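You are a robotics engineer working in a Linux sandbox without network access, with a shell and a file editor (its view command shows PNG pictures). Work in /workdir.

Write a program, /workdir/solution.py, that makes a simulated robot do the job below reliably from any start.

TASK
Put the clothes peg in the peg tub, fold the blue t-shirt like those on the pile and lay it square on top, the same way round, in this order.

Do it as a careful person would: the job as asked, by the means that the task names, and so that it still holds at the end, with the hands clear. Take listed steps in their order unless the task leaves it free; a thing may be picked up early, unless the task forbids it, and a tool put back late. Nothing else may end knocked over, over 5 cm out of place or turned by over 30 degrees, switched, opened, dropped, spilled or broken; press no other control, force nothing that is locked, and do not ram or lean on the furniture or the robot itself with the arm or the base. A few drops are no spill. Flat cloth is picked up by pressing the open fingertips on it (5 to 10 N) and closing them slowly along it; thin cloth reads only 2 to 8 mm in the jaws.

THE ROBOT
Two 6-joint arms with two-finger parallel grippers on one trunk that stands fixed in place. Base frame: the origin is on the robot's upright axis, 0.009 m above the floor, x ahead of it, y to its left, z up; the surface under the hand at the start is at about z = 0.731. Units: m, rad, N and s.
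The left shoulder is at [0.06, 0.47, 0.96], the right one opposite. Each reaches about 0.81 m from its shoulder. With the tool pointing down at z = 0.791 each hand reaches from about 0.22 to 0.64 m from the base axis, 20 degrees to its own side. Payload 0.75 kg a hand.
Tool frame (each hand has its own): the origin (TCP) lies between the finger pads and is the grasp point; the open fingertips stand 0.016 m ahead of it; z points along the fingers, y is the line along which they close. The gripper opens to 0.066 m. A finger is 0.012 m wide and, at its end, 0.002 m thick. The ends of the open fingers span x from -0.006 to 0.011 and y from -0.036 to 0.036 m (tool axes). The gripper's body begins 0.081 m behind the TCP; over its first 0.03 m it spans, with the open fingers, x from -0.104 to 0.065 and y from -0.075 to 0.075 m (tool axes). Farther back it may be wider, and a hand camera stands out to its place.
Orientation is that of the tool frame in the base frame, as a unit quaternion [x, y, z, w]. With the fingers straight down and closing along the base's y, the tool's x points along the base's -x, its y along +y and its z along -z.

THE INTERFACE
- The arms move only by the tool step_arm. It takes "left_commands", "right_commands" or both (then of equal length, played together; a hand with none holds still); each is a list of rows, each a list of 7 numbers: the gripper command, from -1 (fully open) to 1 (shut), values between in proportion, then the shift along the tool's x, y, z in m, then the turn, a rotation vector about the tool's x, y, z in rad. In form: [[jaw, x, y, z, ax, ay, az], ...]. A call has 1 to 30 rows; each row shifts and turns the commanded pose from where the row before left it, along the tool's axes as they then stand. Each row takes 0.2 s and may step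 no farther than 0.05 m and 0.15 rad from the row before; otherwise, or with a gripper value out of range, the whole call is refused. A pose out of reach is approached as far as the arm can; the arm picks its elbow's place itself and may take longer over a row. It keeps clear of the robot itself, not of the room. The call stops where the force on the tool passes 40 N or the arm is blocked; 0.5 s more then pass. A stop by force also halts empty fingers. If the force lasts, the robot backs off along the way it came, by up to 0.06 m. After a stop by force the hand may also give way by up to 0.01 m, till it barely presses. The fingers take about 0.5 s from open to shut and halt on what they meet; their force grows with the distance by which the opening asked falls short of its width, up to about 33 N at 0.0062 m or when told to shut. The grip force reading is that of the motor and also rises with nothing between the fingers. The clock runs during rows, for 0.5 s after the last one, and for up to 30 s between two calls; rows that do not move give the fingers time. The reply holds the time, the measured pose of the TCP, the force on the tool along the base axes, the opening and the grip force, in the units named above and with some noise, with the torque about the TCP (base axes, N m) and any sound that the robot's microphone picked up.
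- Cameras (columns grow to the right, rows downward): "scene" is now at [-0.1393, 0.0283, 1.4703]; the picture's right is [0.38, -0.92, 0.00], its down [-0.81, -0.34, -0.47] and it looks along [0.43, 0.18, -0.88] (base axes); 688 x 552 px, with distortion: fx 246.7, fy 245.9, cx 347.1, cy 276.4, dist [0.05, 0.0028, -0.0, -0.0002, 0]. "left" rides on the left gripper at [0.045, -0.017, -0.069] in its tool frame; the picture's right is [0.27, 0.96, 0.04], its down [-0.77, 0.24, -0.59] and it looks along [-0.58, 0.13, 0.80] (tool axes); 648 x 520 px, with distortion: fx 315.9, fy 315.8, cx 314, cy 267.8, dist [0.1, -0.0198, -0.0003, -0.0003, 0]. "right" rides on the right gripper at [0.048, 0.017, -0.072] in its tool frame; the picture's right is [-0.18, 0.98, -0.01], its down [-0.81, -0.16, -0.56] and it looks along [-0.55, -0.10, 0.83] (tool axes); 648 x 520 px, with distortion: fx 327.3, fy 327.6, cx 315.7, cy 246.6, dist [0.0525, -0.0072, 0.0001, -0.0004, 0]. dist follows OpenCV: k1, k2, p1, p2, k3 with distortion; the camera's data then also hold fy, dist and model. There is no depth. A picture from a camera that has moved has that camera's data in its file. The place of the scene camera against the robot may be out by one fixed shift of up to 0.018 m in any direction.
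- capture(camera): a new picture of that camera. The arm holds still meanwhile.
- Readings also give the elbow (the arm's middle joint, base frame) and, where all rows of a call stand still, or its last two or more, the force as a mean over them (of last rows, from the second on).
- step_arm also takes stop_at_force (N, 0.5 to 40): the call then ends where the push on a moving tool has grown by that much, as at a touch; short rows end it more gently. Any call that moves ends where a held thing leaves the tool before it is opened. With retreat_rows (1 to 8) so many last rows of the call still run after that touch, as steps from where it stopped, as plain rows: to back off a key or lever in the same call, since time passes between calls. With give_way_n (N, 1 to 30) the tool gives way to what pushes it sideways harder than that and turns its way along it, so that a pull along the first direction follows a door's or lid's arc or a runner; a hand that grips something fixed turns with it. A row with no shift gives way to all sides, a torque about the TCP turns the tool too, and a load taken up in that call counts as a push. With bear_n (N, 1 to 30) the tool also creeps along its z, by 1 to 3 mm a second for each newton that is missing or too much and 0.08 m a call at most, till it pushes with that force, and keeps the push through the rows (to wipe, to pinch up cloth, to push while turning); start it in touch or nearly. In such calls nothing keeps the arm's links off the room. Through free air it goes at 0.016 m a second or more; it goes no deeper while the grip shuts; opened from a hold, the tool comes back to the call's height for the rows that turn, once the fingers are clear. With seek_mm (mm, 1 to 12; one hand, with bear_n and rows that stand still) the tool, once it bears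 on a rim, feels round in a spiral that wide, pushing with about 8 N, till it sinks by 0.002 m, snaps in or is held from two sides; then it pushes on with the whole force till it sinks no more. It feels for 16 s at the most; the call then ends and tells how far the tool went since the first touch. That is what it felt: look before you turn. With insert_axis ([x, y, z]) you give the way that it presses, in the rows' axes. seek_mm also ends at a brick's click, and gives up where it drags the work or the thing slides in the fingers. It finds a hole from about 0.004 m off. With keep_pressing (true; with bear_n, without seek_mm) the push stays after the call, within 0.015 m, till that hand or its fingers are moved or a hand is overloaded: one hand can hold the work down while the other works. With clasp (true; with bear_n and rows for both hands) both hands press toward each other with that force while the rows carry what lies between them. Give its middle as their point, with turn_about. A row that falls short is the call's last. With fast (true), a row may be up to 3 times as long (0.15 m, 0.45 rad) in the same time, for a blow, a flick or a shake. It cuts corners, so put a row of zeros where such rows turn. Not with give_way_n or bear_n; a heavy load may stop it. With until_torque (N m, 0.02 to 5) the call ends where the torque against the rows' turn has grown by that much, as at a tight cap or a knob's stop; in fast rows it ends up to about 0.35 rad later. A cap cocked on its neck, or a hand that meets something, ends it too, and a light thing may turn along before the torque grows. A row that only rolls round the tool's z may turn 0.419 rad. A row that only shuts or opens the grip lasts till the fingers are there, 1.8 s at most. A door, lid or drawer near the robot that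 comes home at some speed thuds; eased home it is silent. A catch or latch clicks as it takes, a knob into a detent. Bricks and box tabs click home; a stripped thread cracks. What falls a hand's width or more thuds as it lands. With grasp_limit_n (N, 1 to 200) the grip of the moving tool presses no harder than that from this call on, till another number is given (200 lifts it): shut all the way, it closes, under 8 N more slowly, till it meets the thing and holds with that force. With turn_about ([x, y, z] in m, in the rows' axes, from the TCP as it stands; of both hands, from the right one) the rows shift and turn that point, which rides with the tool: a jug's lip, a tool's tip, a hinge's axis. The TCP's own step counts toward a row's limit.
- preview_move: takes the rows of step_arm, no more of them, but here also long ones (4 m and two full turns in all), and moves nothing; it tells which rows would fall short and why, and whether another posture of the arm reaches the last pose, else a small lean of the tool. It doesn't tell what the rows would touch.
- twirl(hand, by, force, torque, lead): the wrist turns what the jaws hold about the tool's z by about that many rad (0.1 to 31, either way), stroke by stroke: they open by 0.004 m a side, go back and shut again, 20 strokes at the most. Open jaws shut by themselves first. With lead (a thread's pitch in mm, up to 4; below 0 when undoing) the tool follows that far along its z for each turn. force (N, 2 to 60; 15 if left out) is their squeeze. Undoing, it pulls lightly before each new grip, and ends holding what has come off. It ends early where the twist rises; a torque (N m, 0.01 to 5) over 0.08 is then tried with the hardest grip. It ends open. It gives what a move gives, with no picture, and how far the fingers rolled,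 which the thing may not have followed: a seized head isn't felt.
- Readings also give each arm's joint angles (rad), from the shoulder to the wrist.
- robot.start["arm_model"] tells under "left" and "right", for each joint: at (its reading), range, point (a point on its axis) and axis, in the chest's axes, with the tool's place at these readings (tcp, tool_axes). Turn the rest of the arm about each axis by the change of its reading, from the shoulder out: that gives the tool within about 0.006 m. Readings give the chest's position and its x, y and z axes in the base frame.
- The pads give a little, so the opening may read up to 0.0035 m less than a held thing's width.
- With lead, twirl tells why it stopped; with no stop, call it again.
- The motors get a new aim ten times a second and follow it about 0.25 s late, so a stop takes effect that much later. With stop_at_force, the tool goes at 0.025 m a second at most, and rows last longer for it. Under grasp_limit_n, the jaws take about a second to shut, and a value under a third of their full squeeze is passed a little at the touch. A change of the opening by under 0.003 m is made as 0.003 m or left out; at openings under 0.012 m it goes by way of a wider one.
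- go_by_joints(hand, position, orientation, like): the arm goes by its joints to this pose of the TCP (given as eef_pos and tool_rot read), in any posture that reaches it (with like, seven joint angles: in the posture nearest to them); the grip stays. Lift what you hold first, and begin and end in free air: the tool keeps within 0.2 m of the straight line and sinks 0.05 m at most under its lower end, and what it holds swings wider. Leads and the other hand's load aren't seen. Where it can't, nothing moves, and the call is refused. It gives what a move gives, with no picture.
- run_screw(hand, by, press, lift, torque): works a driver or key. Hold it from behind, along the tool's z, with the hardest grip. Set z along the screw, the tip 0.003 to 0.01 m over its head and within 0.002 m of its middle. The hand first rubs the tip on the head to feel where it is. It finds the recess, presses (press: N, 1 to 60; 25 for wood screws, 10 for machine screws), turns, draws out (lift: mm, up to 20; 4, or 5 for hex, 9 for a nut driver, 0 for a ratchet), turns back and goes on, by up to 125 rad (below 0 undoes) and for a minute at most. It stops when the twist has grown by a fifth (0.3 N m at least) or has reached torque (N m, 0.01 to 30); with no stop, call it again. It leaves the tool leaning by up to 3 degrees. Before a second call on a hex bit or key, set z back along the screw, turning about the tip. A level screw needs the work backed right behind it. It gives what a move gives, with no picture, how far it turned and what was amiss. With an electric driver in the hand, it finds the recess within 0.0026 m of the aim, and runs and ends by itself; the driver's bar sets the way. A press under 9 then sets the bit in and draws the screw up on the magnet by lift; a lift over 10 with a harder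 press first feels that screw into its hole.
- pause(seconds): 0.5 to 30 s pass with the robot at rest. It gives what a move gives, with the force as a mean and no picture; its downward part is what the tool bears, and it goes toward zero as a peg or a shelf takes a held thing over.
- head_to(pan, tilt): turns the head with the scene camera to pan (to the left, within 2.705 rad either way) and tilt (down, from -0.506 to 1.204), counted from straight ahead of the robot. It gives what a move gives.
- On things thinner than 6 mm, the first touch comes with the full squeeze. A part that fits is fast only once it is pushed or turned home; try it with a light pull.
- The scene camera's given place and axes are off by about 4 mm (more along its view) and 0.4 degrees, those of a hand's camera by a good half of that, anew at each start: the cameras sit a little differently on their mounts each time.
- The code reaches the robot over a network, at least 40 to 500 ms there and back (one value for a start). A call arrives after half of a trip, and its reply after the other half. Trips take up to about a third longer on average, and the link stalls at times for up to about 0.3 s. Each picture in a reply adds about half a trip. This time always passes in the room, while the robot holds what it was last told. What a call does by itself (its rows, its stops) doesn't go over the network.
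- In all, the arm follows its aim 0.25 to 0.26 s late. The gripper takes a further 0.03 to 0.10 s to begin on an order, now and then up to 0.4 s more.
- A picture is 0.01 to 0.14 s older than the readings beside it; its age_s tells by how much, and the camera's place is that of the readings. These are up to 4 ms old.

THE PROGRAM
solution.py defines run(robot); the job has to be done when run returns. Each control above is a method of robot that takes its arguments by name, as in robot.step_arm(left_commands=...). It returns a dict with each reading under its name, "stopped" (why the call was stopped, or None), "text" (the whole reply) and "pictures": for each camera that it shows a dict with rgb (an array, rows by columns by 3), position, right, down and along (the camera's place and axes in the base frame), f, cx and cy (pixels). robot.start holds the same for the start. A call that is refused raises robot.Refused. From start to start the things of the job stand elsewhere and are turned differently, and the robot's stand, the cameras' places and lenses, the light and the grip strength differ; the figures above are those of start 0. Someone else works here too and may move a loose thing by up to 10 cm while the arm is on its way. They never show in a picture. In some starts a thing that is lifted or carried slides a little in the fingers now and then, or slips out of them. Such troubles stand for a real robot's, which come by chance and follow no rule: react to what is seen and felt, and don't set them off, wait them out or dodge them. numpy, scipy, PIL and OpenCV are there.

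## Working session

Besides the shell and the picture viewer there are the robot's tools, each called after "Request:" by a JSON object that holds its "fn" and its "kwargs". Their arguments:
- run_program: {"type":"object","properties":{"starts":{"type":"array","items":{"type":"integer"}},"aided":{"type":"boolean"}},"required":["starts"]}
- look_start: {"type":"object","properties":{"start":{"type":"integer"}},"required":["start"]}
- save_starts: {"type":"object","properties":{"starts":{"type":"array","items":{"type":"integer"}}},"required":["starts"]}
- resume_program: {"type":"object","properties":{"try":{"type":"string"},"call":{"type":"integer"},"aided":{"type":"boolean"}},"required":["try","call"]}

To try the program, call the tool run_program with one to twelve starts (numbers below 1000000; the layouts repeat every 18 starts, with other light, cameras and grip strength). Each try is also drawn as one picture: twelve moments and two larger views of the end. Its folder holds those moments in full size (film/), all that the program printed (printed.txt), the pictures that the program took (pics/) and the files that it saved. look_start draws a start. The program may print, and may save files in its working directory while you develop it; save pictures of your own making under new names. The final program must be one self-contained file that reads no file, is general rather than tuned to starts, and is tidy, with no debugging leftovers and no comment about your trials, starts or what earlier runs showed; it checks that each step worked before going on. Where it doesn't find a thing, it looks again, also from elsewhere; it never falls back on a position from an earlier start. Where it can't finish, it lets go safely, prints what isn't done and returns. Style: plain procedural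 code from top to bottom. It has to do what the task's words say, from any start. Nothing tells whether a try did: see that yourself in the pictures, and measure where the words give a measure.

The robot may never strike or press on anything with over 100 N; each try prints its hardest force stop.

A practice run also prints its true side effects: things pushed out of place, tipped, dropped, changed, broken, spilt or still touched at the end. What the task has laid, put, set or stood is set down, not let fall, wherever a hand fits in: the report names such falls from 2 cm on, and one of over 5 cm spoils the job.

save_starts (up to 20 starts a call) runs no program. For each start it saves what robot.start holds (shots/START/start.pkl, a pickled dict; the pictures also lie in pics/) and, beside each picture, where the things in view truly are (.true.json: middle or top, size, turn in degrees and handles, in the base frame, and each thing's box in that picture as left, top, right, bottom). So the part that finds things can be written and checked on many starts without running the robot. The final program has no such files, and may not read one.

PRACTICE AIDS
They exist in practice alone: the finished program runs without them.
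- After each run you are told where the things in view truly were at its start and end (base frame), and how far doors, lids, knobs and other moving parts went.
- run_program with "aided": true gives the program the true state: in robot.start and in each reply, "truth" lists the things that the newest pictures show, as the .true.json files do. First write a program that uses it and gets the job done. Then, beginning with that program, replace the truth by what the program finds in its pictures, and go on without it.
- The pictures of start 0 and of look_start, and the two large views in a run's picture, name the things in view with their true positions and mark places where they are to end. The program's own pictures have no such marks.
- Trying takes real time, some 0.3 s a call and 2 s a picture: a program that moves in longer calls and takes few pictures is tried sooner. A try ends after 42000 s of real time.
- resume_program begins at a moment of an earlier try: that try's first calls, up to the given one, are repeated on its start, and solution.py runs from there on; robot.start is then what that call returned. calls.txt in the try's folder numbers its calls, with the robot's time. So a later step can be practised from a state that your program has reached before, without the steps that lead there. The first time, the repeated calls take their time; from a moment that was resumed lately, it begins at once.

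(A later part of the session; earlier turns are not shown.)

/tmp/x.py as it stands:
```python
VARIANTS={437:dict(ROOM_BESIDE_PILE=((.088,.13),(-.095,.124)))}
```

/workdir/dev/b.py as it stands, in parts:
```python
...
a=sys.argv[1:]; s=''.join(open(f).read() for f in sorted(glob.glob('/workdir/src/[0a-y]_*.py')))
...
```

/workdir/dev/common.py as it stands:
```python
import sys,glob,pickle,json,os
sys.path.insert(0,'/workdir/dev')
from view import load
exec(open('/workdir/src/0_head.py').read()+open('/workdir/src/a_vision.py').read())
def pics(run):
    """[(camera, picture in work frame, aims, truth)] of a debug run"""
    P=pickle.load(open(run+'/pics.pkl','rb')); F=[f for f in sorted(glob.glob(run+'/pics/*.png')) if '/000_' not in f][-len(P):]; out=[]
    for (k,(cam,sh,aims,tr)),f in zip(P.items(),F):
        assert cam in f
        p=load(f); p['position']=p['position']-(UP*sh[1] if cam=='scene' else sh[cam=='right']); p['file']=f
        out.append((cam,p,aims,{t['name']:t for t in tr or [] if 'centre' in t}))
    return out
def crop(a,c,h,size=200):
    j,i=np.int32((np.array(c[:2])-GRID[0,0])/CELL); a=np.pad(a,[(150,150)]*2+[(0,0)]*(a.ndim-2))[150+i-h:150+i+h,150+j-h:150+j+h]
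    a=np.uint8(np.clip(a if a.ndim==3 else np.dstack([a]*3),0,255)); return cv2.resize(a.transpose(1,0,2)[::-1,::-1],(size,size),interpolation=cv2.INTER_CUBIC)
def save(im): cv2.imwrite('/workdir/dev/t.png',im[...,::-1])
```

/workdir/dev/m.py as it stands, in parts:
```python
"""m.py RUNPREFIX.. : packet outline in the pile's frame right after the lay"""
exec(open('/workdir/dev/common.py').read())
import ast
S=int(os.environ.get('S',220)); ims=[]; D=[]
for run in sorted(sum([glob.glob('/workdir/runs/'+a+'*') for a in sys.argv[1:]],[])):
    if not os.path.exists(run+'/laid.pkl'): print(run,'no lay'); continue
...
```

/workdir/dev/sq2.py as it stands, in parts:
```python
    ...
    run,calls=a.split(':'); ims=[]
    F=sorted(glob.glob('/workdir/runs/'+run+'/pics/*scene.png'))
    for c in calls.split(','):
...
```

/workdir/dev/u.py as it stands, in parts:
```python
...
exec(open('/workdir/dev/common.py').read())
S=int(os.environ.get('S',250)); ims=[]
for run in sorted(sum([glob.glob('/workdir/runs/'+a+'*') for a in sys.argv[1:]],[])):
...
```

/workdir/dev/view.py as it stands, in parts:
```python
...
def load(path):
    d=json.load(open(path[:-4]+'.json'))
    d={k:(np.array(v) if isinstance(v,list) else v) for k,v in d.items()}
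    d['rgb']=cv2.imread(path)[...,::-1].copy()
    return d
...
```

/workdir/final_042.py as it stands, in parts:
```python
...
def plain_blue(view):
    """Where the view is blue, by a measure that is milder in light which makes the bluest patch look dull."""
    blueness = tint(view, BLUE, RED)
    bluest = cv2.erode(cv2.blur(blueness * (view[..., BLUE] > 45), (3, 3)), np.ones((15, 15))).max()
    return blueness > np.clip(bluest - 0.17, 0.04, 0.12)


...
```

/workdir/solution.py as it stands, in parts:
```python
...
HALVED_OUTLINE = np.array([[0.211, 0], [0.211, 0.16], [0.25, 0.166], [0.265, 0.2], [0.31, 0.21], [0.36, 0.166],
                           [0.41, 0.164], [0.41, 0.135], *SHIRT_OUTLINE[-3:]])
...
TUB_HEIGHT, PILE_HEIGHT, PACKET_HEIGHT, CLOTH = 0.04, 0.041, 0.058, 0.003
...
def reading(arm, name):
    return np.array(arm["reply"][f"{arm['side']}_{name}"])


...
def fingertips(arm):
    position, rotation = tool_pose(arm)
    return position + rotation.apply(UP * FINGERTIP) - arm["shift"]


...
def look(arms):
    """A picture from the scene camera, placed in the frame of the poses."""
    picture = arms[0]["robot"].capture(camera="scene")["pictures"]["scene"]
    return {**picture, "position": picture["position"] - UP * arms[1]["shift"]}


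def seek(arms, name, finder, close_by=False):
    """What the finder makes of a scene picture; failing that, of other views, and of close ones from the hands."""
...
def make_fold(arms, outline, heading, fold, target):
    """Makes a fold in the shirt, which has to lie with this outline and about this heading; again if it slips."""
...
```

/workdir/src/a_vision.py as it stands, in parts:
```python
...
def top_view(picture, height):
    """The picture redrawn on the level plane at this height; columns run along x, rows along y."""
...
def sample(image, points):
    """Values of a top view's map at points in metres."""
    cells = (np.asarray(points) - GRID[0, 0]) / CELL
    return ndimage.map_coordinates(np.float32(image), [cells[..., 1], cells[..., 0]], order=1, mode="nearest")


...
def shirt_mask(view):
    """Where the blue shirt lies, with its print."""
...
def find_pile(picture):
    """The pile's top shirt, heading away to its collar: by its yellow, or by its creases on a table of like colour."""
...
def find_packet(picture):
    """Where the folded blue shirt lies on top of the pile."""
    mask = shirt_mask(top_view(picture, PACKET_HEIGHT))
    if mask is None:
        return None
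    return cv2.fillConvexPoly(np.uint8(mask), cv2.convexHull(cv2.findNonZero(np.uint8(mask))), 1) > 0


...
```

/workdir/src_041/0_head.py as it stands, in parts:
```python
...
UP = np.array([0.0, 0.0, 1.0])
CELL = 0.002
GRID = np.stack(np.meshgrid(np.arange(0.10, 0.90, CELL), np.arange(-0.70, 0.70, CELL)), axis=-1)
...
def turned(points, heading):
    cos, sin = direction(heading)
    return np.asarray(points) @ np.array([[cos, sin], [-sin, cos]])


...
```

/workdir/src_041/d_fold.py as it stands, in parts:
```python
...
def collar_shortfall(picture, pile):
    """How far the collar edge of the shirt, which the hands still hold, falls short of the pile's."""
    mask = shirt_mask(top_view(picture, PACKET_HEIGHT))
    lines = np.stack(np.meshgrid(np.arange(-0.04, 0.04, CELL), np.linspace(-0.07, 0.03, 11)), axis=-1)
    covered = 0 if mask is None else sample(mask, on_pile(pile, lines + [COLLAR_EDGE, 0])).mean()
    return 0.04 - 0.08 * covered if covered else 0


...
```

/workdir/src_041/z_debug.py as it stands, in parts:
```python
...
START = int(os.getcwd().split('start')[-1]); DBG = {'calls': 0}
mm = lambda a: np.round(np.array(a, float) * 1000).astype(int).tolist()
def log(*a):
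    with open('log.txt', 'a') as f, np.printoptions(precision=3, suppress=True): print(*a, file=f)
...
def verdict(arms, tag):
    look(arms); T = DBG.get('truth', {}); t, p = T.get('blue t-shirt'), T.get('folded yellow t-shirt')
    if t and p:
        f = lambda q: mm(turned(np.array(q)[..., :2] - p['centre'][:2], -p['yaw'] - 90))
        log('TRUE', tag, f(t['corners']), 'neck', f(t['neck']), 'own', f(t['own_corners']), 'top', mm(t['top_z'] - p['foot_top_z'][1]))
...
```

View /workdir/dev/t.png

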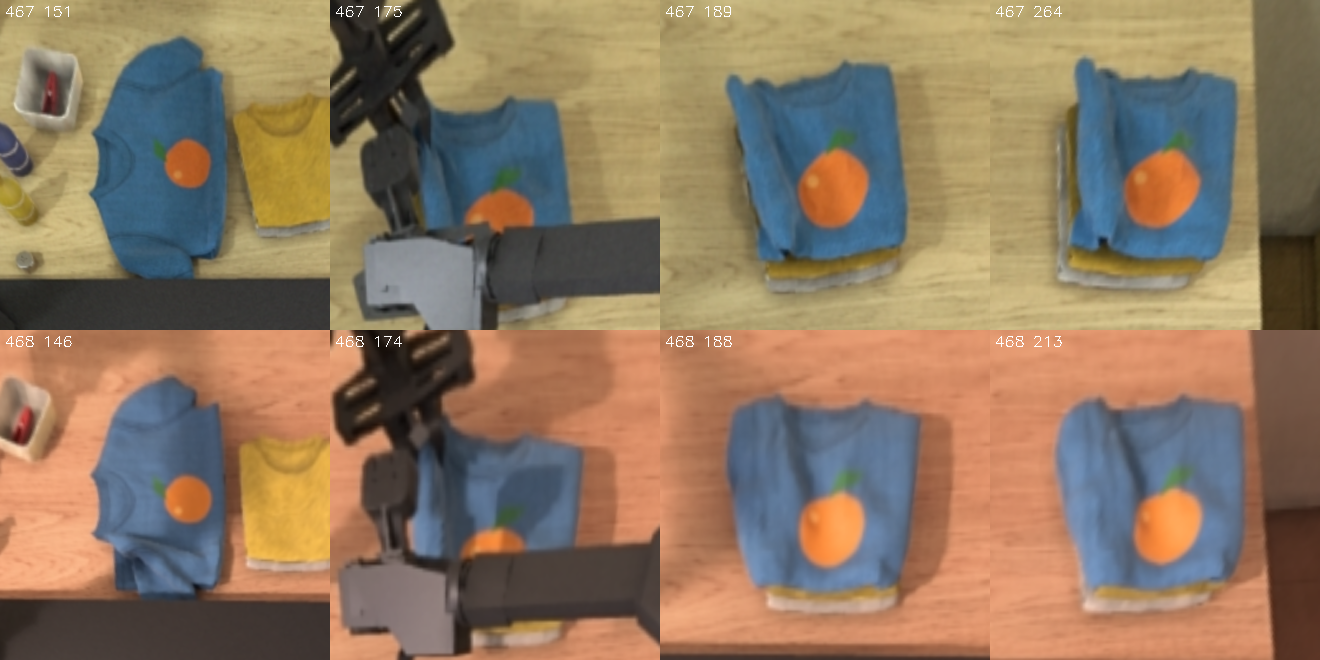

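```bash
cd /workdir && cat dev/m.py; cat > dev/um.py <<'EOF'
"""um.py PREFIX : packet against pile at the work spot in unaided runs"""
exec(open('/workdir/dev/common.py').read())
S=int(os.environ.get('S',250)); ims=[]
for run in sorted(sum([glob.glob('/workdir/runs/'+a+'*') for a in sys.argv[1:]],[])):
    F=sorted(glob.glob(run+'/pics/*scene.png')); P=[load(f) for f in F]
    for p in P: p['position']=p['position']-UP*.738
    A=[(lambda m:0 if m is None else m.sum()*CELL**2)(shirt_mask(top_view(p,.003))) for p in P]
    k=max(i for i,a in enumerate(A) if a>.064)
    if k+2>=len(P): print(run[-3:],'unfinished'); continue
    pile=find_pile(P[k]); pk=find_packet(P[k+2]); v=top_view(P[k+2],.058); m=shirt_mask(v)
    q=turned(GRID[m]-pile['middle'],-pile['heading']); e=np.percentile(q,[.3,99.7],axis=0)*1000
    (cx,cy),(w,h),a=cv2.minAreaRect(np.float32(q*1000))
    print(run[-3:],'N%4.0f F%4.0f R%4.0f L%4.0f'%(*e[:,0],*e[:,1]),'rect %3.0f x %3.0f turn %3.0f fill %.0f'%(max(w,h),min(w,h),(a+45)%90-45,400*m.sum()/w/h),'short %.0f'%(1000*collar_shortfall(P[k+1],pile)),np.round(pile['middle'],3),pile['heading'])
    R=.16; g=np.linspace(R,-R,S); pts=pile['middle']+turned(np.stack(np.meshgrid(g,g,indexing='ij'),-1),pile['heading'])
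    im=np.uint8(np.clip(np.dstack([sample(v[...,c],pts) for c in range(3)]),0,255)); f=lambda x:int((R-x)/2/R*S)
    cv2.rectangle(im,(f(.0945),f(.1145)),(f(-.0945),f(-.1145)),(255,255,255),1); cv2.putText(im,run.split('start')[-1],(4,16),0,.55,(255,255,255),2); ims.append(im)
C=int(os.environ.get('C',6)); ims+=[0*ims[0]]*(-len(ims)%C); save(np.vstack([np.hstack(ims[i:i+C]) for i in range(0,len(ims),C)]))
EOF
sed -i "s#^S=int(os.environ.get('S',250)); ims=\[\]#exec(open('/workdir/src/d_fold.py').read())\n&#" dev/um.py; python3 dev/um.py 042
```

```text
"""m.py RUNPREFIX.. : packet outline in the pile's frame right after the lay"""
exec(open('/workdir/dev/common.py').read())
import ast
S=int(os.environ.get('S',220)); ims=[]; D=[]
for run in sorted(sum([glob.glob('/workdir/runs/'+a+'*') for a in sys.argv[1:]],[])):
    if not os.path.exists(run+'/laid.pkl'): print(run,'no lay'); continue
    P=pics(run); K=list(pickle.load(open(run+'/pics.pkl','rb'))); b,_,(home,pile)=pickle.load(open(run+'/laid.pkl','rb'))
    p=[p for k,p in zip(K,P) if p[0]=='scene' and k>b][0]
    v=top_view(p[1],.058); m=shirt_mask(v); m=ndimage.binary_fill_holes(m|ndimage.binary_dilation(find_packet(p[1])&(tint(v,RED,GREEN)>.12),iterations=2)&find_packet(p[1])); q=turned(GRID[m]-pile['middle'],-pile['heading'])*1000
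    L=open(run+'/log.txt').read(); var=re.search('variant (.*)',L)[1]; top=re.search('TRUE laid.*top (.*)',L); top=int(top[1]) if top else 0
    ed=lambda ax,c:(lambda z:(z.min(),z.max()) if len(z) else (0,0))(q[abs(q[:,ax]-c)<8,1-ax])
    sides=np.array([ed(0,c) for c in(-80,-10,65)]); ends=np.array([ed(1,c) for c in(-50,0,60)])
    fill=len(q)*4/np.prod(cv2.minAreaRect(np.float32(q))[1]); pr=find_print(top_view(p[1],.07),ndimage.binary_dilation(m))
    o=(tint(v,RED,BLUE)>.25)&m; pr=turned(GRID[o].mean(0)-pile['middle'],-pile['heading'])*1000
    row=np.r_[sides[:,0],sides[:,1],ends[:,0],ends[:,1],pr,fill*100,top]; D.append((run,var,row)); r=np.int32(row.round())
    print(run.split('start')[-1],'R',r[:3],'L',r[3:6],'N',r[6:9],'F',r[9:12],'pr',r[12:14],'fill',r[14],'top',top,'neck',(re.search(r'TRUE laid.*neck (.*?\])',L) or '  ')[1],''.join('0+-'[u] for u in ast.literal_eval(re.search(r"'U': (.*?\])",var)[1])) if "'U'" in var else '')
    g=np.linspace(.15,-.15,S); pts=pile['middle']+turned(np.stack(np.meshgrid(g,g,indexing='ij'),-1),pile['heading'])
    im=np.uint8(np.clip(np.dstack([sample(v[...,c],pts) for c in range(3)]),0,255)); f=lambda x:int((.15-x)/.3*S)
    cv2.rectangle(im,(f(.0945),f(.1145)),(f(-.0945),f(-.1145)),(255,255,255),1); cv2.putText(im,run.split('start')[-1]+' %d'%top,(4,16),0,.55,(255,255,255),2); ims.append(im)
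A=np.array([d[2] for d in D]); print('mean',np.int32(A.mean(0).round()),'\nsd  ',np.int32(A.std(0).round())); pickle.dump(D,open('/tmp/m.pkl','wb'))
C=int(os.environ.get('C',6)); ims+=[0*ims[0]]*(-len(ims)%C); save(np.vstack([np.hstack(ims[i:i+C]) for i in range(0,len(ims),C)]))
460 N-111 F 109 R -96 L  95 rect 226 x 193 turn   2 fill 91 short 5 [ 0.41  -0.074] 15
461 N-101 F 113 R -95 L  97 rect 223 x 193 turn  -2 fill 90 short -8 [ 0.358 -0.096] -10
462 N-111 F 110 R -94 L  97 rect 227 x 193 turn   3 fill 93 short -3 [ 0.384 -0.094] 7
463 N-105 F 113 R -97 L  92 rect 224 x 194 turn   3 fill 86 short -4 [ 0.364 -0.118] -7
464 N-119 F 114 R-107 L  88 rect 229 x 201 turn  -6 fill 87 short 5 [ 0.38  -0.098] -4
465 N-109 F 109 R -94 L  98 rect 228 x 195 turn  -2 fill 91 short -3 [ 0.342 -0.096] -8
466 N-108 F 105 R -95 L  96 rect 220 x 195 turn   0 fill 92 short 4 [ 0.402 -0.08 ] 15
467 N-104 F 119 R -97 L  91 rect 226 x 195 turn  -4 fill 89 short -5 [ 0.4   -0.084] 11
468 N-110 F 112 R -97 L 124 rect 226 x 225 turn  -4 fill 88 short 3 [ 0.376 -0.1  ] 1
469 N-106 F 120 R -83 L 100 rect 238 x 174 turn  -7 fill 90 short -5 [ 0.342 -0.086] 7
470 N-108 F 114 R-102 L  98 rect 230 x 198 turn  -3 fill 92 short -0 [ 0.376 -0.1  ] 3
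471 N-113 F 105 R -96 L  95 rect 226 x 193 turn  -3 fill 91 short 4 [ 0.366 -0.092] -2
```

View /workdir/dev/t.png

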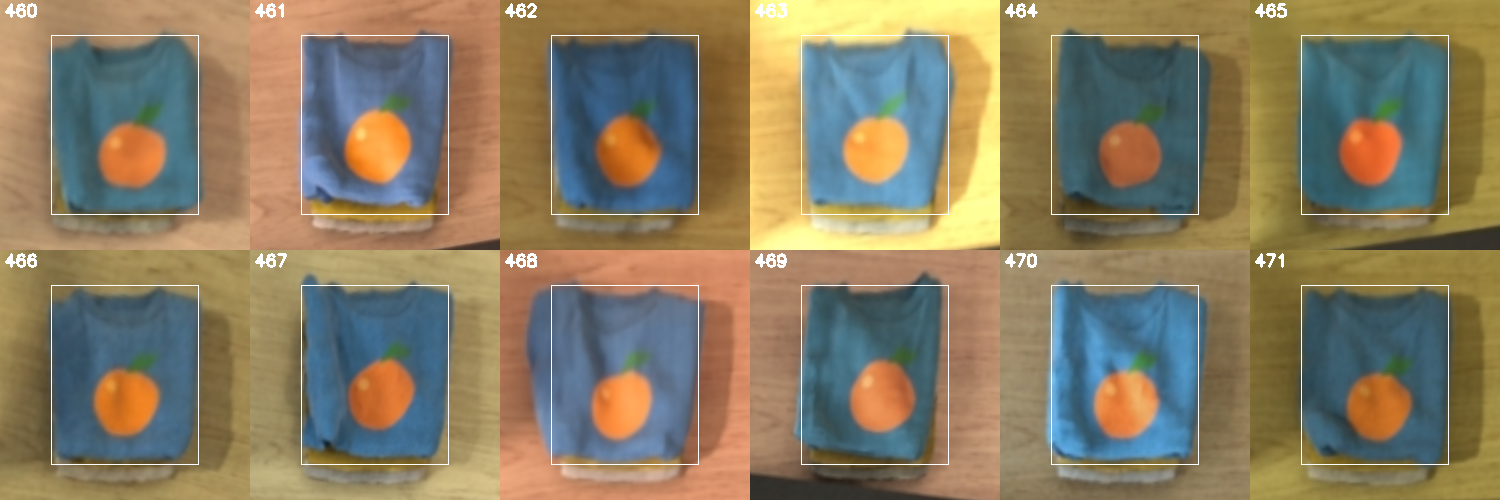

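```bash
cd /workdir
ls runs/042_start467 runs/042_start467/film; sed -n 126,163p runs/042_start467/calls.txt | paste - - - -; echo; sed -n 122,162p runs/042_start468/calls.txt | paste - - - -; cat dev/b.py; cat runs/042_start467/pics/175_scene.json | head -c 700
```

```text
runs/042_start467:
calls.txt
film
film.png
pics
printed.txt
solution.py

runs/042_start467/film:
00_0s.png
01_30s.png
02_49s.png
03_72s.png
04_90s.png
05_130s.png
06_175s.png
07_222s.png
08_285s.png
09_323s.png
10_360s.png
11_383s.png
126 209.8 s capture	127 211.3 s capture	128 215.1 s step_arm	129 217.0 s step_arm
130 218.3 s step_arm	131 219.3 s step_arm	132 220.2 s step_arm	133 221.5 s step_arm
134 222.4 s step_arm	135 223.3 s step_arm	136 224.2 s step_arm	137 225.1 s step_arm
138 226.0 s step_arm	139 231.8 s step_arm	140 233.5 s step_arm	141 237.1 s step_arm
142 239.4 s step_arm	143 240.9 s step_arm	144 242.8 s step_arm	145 244.4 s step_arm
146 246.2 s step_arm	147 247.7 s step_arm	148 249.0 s step_arm	149 249.2 s capture
150 250.5 s step_arm	151 252.0 s step_arm	152 255.4 s step_arm	153 258.2 s step_arm
154 259.5 s step_arm	155 260.6 s step_arm	156 261.9 s step_arm	157 263.1 s step_arm
158 264.4 s step_arm	159 265.6 s step_arm	160 266.9 s step_arm	161 269.8 s step_arm
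162 270.1 s capture	163 270.4 s capture		

122 190.7 s capture	123 192.1 s capture	124 195.9 s step_arm	125 197.6 s step_arm
126 198.9 s step_arm	127 199.8 s step_arm	128 200.9 s step_arm	129 202.0 s step_arm
130 202.9 s step_arm	131 203.8 s step_arm	132 204.7 s step_arm	133 206.0 s step_arm
134 206.9 s step_arm	135 207.7 s step_arm	136 208.7 s step_arm	137 209.6 s step_arm
138 215.2 s step_arm	139 217.1 s step_arm	140 220.7 s step_arm	141 223.6 s step_arm
142 224.8 s step_arm	143 226.7 s step_arm	144 228.4 s step_arm	145 229.9 s step_arm
146 231.5 s step_arm	147 232.9 s step_arm	148 233.1 s capture	149 234.4 s step_arm
150 235.9 s step_arm	151 239.2 s step_arm	152 241.9 s step_arm	153 243.2 s step_arm
154 244.3 s step_arm	155 245.6 s step_arm	156 246.9 s step_arm	157 248.2 s step_arm
158 249.3 s step_arm	159 250.6 s step_arm	160 253.5 s step_arm	161 253.7 s capture
162 254.0 s capture			
"""b.py [final] | [exp.py [RUNDIR MARK]] : src/* -> solution.py"""
import sys,glob,re,pickle
a=sys.argv[1:]; s=''.join(open(f).read() for f in sorted(glob.glob('/workdir/src/[0a-y]_*.py')))
if a==['final']:
    s=''.join(l for l in s.splitlines(True) if '#DBG' not in l)
else:
    st=open(f'{a[1]}/{a[2]}.pkl','rb').read() if len(a)>2 else None
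    if st: print('resume at call',pickle.loads(st)[0])
    s+=open('/workdir/src/z_debug.py').read()+'\nVARIANTS={}\nSTATE=%r\n'%st+(open(a[0]).read() if a else '')
open('/workdir/solution.py','w').write(s); compile(s,'solution.py','exec')
import dis,builtins,types
ns={'__name__':'x'}; exec(s.replace("int(os.getcwd().split('start')[-1])",'0'),ns); used=set()
def walk(c):
    for i in dis.get_instructions(c):
        if i.opname in('LOAD_GLOBAL','LOAD_NAME'): used.add(i.argval)
    for k in c.co_consts:
        if isinstance(k,types.CodeType): walk(k)
walk(compile(s,'s','exec')); bad=[n for n in used if n not in ns and n!='resumed' and not hasattr(builtins,n)]
if bad: print('UNDEFINED',bad); open('/workdir/solution.py','w').write('def run(robot): pass\n')
if a==['final']: print('unused',[n for n in ns if n not in used and n[0]!='_' and n!='run'],'long',[i+1 for i,l in enumerate(s.split('\n')) if len(l)>120],'lines',s.count('\n'))
{"position": [-0.1232, 0.0, 1.4806], "right": [0.0004, -1.0, 0.0], "down": [-0.8139, -0.0003, -0.581], "along": [0.581, 0.0002, -0.8139], "f": 345.8, "cx": 357.5, "cy": 274.7, "fy": 345.8, "dist": [0.0858, -0.0155, 0.0015, 0.001, 0], "model": "radial", "age_s": 0.043}
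```

View /workdir/runs/042_start467/film.png

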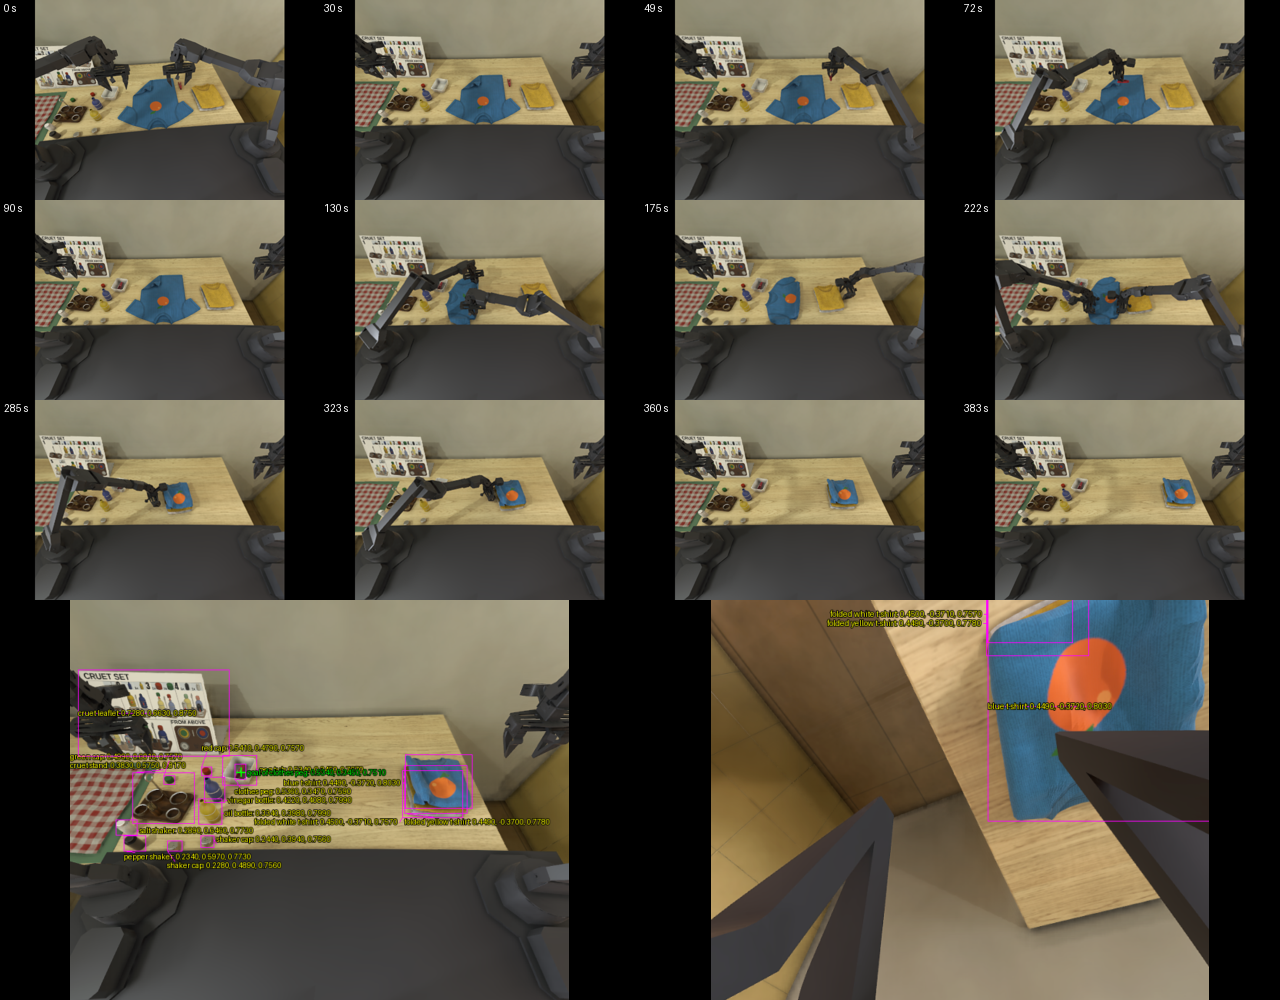

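```bash
cd /workdir && cat > dev/x_cal.py <<'EOF'
def put_peg_in_tub(arms): pass
STOP='peg'
EOF
python3 dev/b.py dev/x_cal.py; wc -l solution.py
```

```text
1105 solution.py
```

Request:
{"fn": "run_program", "kwargs": {"starts": [467,468], "aided": true}}

```text
start 467: the program ran to its end; ended at 33 s after 22 calls; force stops 0; side effects: none; picture: runs/043_start467/film.png
truly, at the start (base frame, m): clothes peg middle [0.574, -0.192, 0.755], turned 0.0 degrees; peg tub top [0.531, 0.345, 0.751], turned -101.0 degrees; blue t-shirt middle [0.429, 0.012, 0.75], its own corners (two of the hem, then the upper outer ends) [[0.668, -0.144, 0.748], [0.533, 0.052, 0.758], [0.312, 0.266, 0.749], [0.324, -0.239, 0.749]], the middle of its top edge [0.23, 0.011, 0.748], 98% lying open; oil bottle middle [0.334, 0.398, 0.799], turned -66.0 degrees; folded yellow t-shirt middle [0.441, -0.367, 0.778], turned -84.0 degrees; folded white t-shirt middle [0.441, -0.362, 0.757], turned -87.0 degrees; shaker cap middle [0.244, 0.394, 0.756], turned -78.0 degrees; vinegar bottle middle [0.422, 0.408, 0.799], turned -111.0 degrees; peg tub middle [0.531, 0.345, 0.767], turned -101.0 degrees; shaker cap middle [0.228, 0.489, 0.756], turned -98.0 degrees
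truly, at the end (base frame, m): clothes peg middle [0.574, -0.192, 0.755], turned 0.0 degrees; blue t-shirt middle [0.43, 0.013, 0.75], its own corners (two of the hem, then the upper outer ends) [[0.667, -0.144, 0.748], [0.535, 0.052, 0.758], [0.313, 0.264, 0.75], [0.325, -0.236, 0.749]], the middle of its top edge [0.232, 0.013, 0.748], 97% lying open; folded yellow t-shirt middle [0.441, -0.367, 0.778], turned -84.0 degrees; folded white t-shirt middle [0.441, -0.362, 0.757], turned -87.0 degrees

start 468: the program ran to its end; ended at 37 s after 26 calls; force stops 0; side effects: none; picture: runs/043_start468/film.png
truly, at the start (base frame, m): clothes peg middle [0.473, -0.148, 0.739], turned -20.0 degrees; peg tub top [0.525, 0.372, 0.735], turned -113.0 degrees; blue t-shirt middle [0.422, 0.097, 0.734], its own corners (two of the hem, then the upper outer ends) [[0.66, -0.057, 0.733], [0.641, 0.274, 0.733], [0.289, 0.337, 0.733], [0.39, -0.059, 0.757]], the middle of its top edge [0.221, 0.079, 0.733], 100% lying open; peg tub middle [0.525, 0.372, 0.752], turned -113.0 degrees; vinegar bottle middle [0.403, 0.491, 0.787], turned -99.0 degrees; oil bottle middle [0.29, 0.473, 0.787], turned -74.0 degrees; folded yellow t-shirt middle [0.413, -0.313, 0.762], turned -79.0 degrees; folded white t-shirt middle [0.412, -0.306, 0.741], turned -82.0 degrees; shaker cap middle [0.227, 0.518, 0.741], turned -61.0 degrees; red cap middle [0.48, 0.6, 0.742], turned -106.0 degrees; cruet stand middle [0.343, 0.656, 0.806], turned -89.0 degrees
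truly, at the end (base frame, m): clothes peg middle [0.473, -0.148, 0.739], turned -20.0 degrees; blue t-shirt middle [0.422, 0.098, 0.734], its own corners (two of the hem, then the upper outer ends) [[0.66, -0.057, 0.733], [0.641, 0.274, 0.734], [0.289, 0.337, 0.733], [0.39, -0.056, 0.757]], the middle of its top edge [0.222, 0.081, 0.733], 100% lying open; folded yellow t-shirt middle [0.413, -0.313, 0.762], turned -79.0 degrees; folded white t-shirt middle [0.412, -0.306, 0.741], turned -82.0 degrees
```

```bash
cd /workdir && cat > dev/mkres.py <<'EOF'
"""mkres.py exp.py RUNDIR.. : exp + states of several starts -> /tmp/x.py"""
import sys,pickle
S={int(r.split('start')[-1]):open(r+'/peg.pkl','rb').read() for r in sys.argv[2:]}
open('/tmp/x.py','w').write('STATE=%r.get(START)\n'%S+open(sys.argv[1]).read())
EOF
cat > dev/x_hang.py <<'EOF'
SIDE=False
def peek(arms): pass
real_carry=carry
def own(arms,tag=''):
    look(arms); T=DBG['truth']; t,p=T['blue t-shirt'],T['folded yellow t-shirt']
    f=lambda q: mm(np.concatenate([turned(np.array(q)[...,:2]-p['centre'][:2],-p['yaw']-90),np.array(q)[...,2:]-p['foot_top_z'][1]],-1))
    log('OWN',tag,'tips',f([fingertips(a)+a['shift'] for a in arms]),'w',[round(1000*float(reading(a,'gripper_width')),1) for a in arms],'own',f(t['own_corners']),'neck',f(t['neck']))
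def carry(arms,path,step=.035):
    r=real_carry(arms,path,step); own(arms); return r
def resumed(arms,data):
    pile=seek(arms,'pile',find_pile); own(arms)
    make_fold(arms,HALVED_OUTLINE,90,fold_sides_onto_pile,pile)
    verdict(arms,'loose')
EOF
python3 dev/mkres.py dev/x_hang.py runs/043* && python3 dev/b.py /tmp/x.py; wc -l solution.py; sed -n 125p runs/042_start467/calls.txt; sed -n 121p runs/042_start468/calls.txt; grep cal runs/043*/log.txt
```

```text
1117 solution.py
125 209.6 s step_arm
121 190.5 s step_arm
runs/043_start467/log.txt:cal right 0.7487 [0.382 0.012] [0.392 0.027]
runs/043_start467/log.txt:cal left 0.7458 [0.383 0.013] [0.397 0.015]
runs/043_start468/log.txt:cal right 0.7354 [0.377 0.093] [0.379 0.098]
runs/043_start468/log.txt:cal left 0.7308 [0.378 0.095] [0.382 0.104]
```

Request:
{"fn": "resume_program", "kwargs": {"try": "042_start467", "call": 125, "aided": true}}

```text
start 467: the program ran to its end; ended at 215 s after 5 calls; force stops 0; side effects: tee pile was pushed out of place; picture: runs/044_start467/film.png
truly, at the start (base frame, m): clothes peg middle [0.574, -0.192, 0.755], turned 0.0 degrees; peg tub top [0.531, 0.345, 0.751], turned -101.0 degrees; blue t-shirt middle [0.429, 0.012, 0.75], its own corners (two of the hem, then the upper outer ends) [[0.668, -0.144, 0.748], [0.533, 0.052, 0.758], [0.312, 0.266, 0.749], [0.324, -0.239, 0.749]], the middle of its top edge [0.23, 0.011, 0.748], 98% lying open; oil bottle middle [0.334, 0.398, 0.799], turned -66.0 degrees; folded yellow t-shirt middle [0.441, -0.367, 0.778], turned -84.0 degrees; folded white t-shirt middle [0.441, -0.362, 0.757], turned -87.0 degrees; shaker cap middle [0.244, 0.394, 0.756], turned -78.0 degrees; vinegar bottle middle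 [0.422, 0.408, 0.799], turned -111.0 degrees; peg tub middle [0.531, 0.345, 0.767], turned -101.0 degrees; shaker cap middle [0.228, 0.489, 0.756], turned -98.0 degrees
truly, at the end (base frame, m): peg tub top [0.534, 0.345, 0.751], turned -101.0 degrees; blue t-shirt middle [0.415, 0.142, 0.754], its own corners (two of the hem, then the upper outer ends) [[0.248, 0.228, 0.748], [0.561, 0.219, 0.748], [0.589, 0.141, 0.748], [0.236, 0.164, 0.748]], the middle of its top edge [0.422, 0.267, 0.748], 56% lying open; vinegar bottle middle [0.422, 0.408, 0.799], turned -111.0 degrees; oil bottle middle [0.334, 0.398, 0.799], turned -66.0 degrees; cruet stand middle [0.383, 0.575, 0.817], turned -99.0 degrees; shaker cap middle [0.228, 0.489, 0.756], turned -98.0 degrees; shaker cap middle [0.244, 0.394, 0.756], turned -78.0 degrees; peg tub middle [0.534, 0.345, 0.767], turned -101.0 degrees; cruet leaflet middle [0.728, 0.663, 0.875], turned -89.0 degrees
```

Request:
{"fn": "resume_program", "kwargs": {"try": "042_start468", "call": 121, "aided": true}}

```text
start 468: the program ran to its end; ended at 196 s after 5 calls; force stops 0; side effects: tee pile was pushed out of place; picture: runs/045_start468/film.png
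truly, at the start (base frame, m): clothes peg middle [0.473, -0.148, 0.739], turned -20.0 degrees; peg tub top [0.525, 0.372, 0.735], turned -113.0 degrees; blue t-shirt middle [0.422, 0.097, 0.734], its own corners (two of the hem, then the upper outer ends) [[0.66, -0.057, 0.733], [0.641, 0.274, 0.733], [0.289, 0.337, 0.733], [0.39, -0.059, 0.757]], the middle of its top edge [0.221, 0.079, 0.733], 100% lying open; peg tub middle [0.525, 0.372, 0.752], turned -113.0 degrees; vinegar bottle middle [0.403, 0.491, 0.787], turned -99.0 degrees; oil bottle middle [0.29, 0.473, 0.787], turned -74.0 degrees; folded yellow t-shirt middle [0.413, -0.313, 0.762], turned -79.0 degrees; folded white t-shirt middle [0.412, -0.306, 0.741], turned -82.0 degrees; shaker cap middle [0.227, 0.518, 0.741], turned -61.0 degrees; red cap middle [0.48, 0.6, 0.742], turned -106.0 degrees; cruet stand middle [0.343, 0.656, 0.806], turned -89.0 degrees
truly, at the end (base frame, m): peg tub top [0.525, 0.372, 0.735], turned -113.0 degrees; blue t-shirt middle [0.403, 0.12, 0.739], its own corners (two of the hem, then the upper outer ends) [[0.24, 0.211, 0.733], [0.544, 0.202, 0.733], [0.572, 0.129, 0.732], [0.201, 0.154, 0.732]], the middle of its top edge [0.394, 0.242, 0.733], 52% lying open; vinegar bottle middle [0.403, 0.491, 0.787], turned -99.0 degrees; oil bottle middle [0.29, 0.473, 0.787], turned -74.0 degrees; red cap middle [0.48, 0.6, 0.742], turned -106.0 degrees; cruet stand middle [0.343, 0.656, 0.806], turned -89.0 degrees; peg tub middle [0.525, 0.372, 0.752], turned -113.0 degrees; green cap middle [0.447, 0.732, 0.742], turned -76.0 degrees; cruet leaflet middle [0.678, 0.754, 0.86], turned -85.0 degrees
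```

```bash
cd /workdir && tail -8 runs/044*/log.txt | cut -c1-200
```

```text
    pile=seek(arms,'pile',find_pile); own(arms)
                                      ~~~^^^^^^
  File "solution.py", line 1109, in own
    look(arms); T=DBG['truth']; t,p=T['blue t-shirt'],T['folded yellow t-shirt']
                                                      ~^^^^^^^^^^^^^^^^^^^^^^^^^
KeyError: 'folded yellow t-shirt'

end wall 4
```

```bash
cd /workdir && python3 - <<'EOF'
s=open('dev/x_hang.py').read()
s=s.replace("t,p=T['blue t-shirt'],T['folded yellow t-shirt']","t,p=T['blue t-shirt'],DBG['pile']; sh=(arms[0]['shift']+arms[1]['shift'])/2")
s=s.replace("-p['centre'][:2],-p['yaw']-90),np.array(q)[...,2:]-p['foot_top_z'][1]]","-p['middle']-sh[:2],-p['heading']),np.array(q)[...,2:]-sh[2]-PILE_HEIGHT]")
s=s.replace("pile=seek(arms,'pile',find_pile);","pile=DBG['pile']=seek(arms,'pile',find_pile);").replace("verdict(arms,'loose')","own(arms,'loose'); verdict(arms,'loose')")
open('dev/x_hang.py','w').write(s)
EOF
python3 dev/mkres.py dev/x_hang.py runs/043* && python3 dev/b.py /tmp/x.py; wc -l solution.py
cat > dev/hv.py <<'EOF'
"""hv.py PREFIX.. : flat and halved shirt of each run, by layout (env L = layouts)"""
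exec(open('/workdir/dev/common.py').read())
S=int(os.environ.get('S',130)); ims=[]; L=eval(os.environ.get('L','range(18)'))
for run in sorted(sum([glob.glob('/workdir/runs/'+a+'*') for a in sys.argv[1:]],[]),key=lambda r:(int(r.split('start')[-1])%18,r)):
    n=int(run.split('start')[-1])
    if n%18 not in L: continue
    F=sorted(glob.glob(run+'/pics/*scene.png'))[1:]; V=[top_view(load(f),.742) for f in F]; M=[shirt_mask(v) for v in V]
    A=[0 if m is None else m.sum()*CELL**2 for m in M]; K=[i for i,a in enumerate(A) if .062<a<.09]
    if not K: continue
    k=K[len(K)//2]; im=crop(V[k],(.37,GRID[M[k]].mean(0)[1]),115,int(S*1.5))[:,S//4:S//4+S].copy()
    if 'FLAT' in os.environ: im=np.vstack([crop(V[0],GRID[M[0]].mean(0),145,S),im])
    cv2.putText(im,'%d/%d'%(n,n%18),(2,12),0,.45,(255,255,255),1); ims.append(im)
C=int(os.environ.get('C',12)); ims+=[0*ims[0]]*(-len(ims)%C); save(np.vstack([np.hstack(ims[i:i+C]) for i in range(0,len(ims),C)]))
EOF
C=14 S=112 python3 dev/hv.py 035 037 039 041 042
```

```text
1117 solution.py
```

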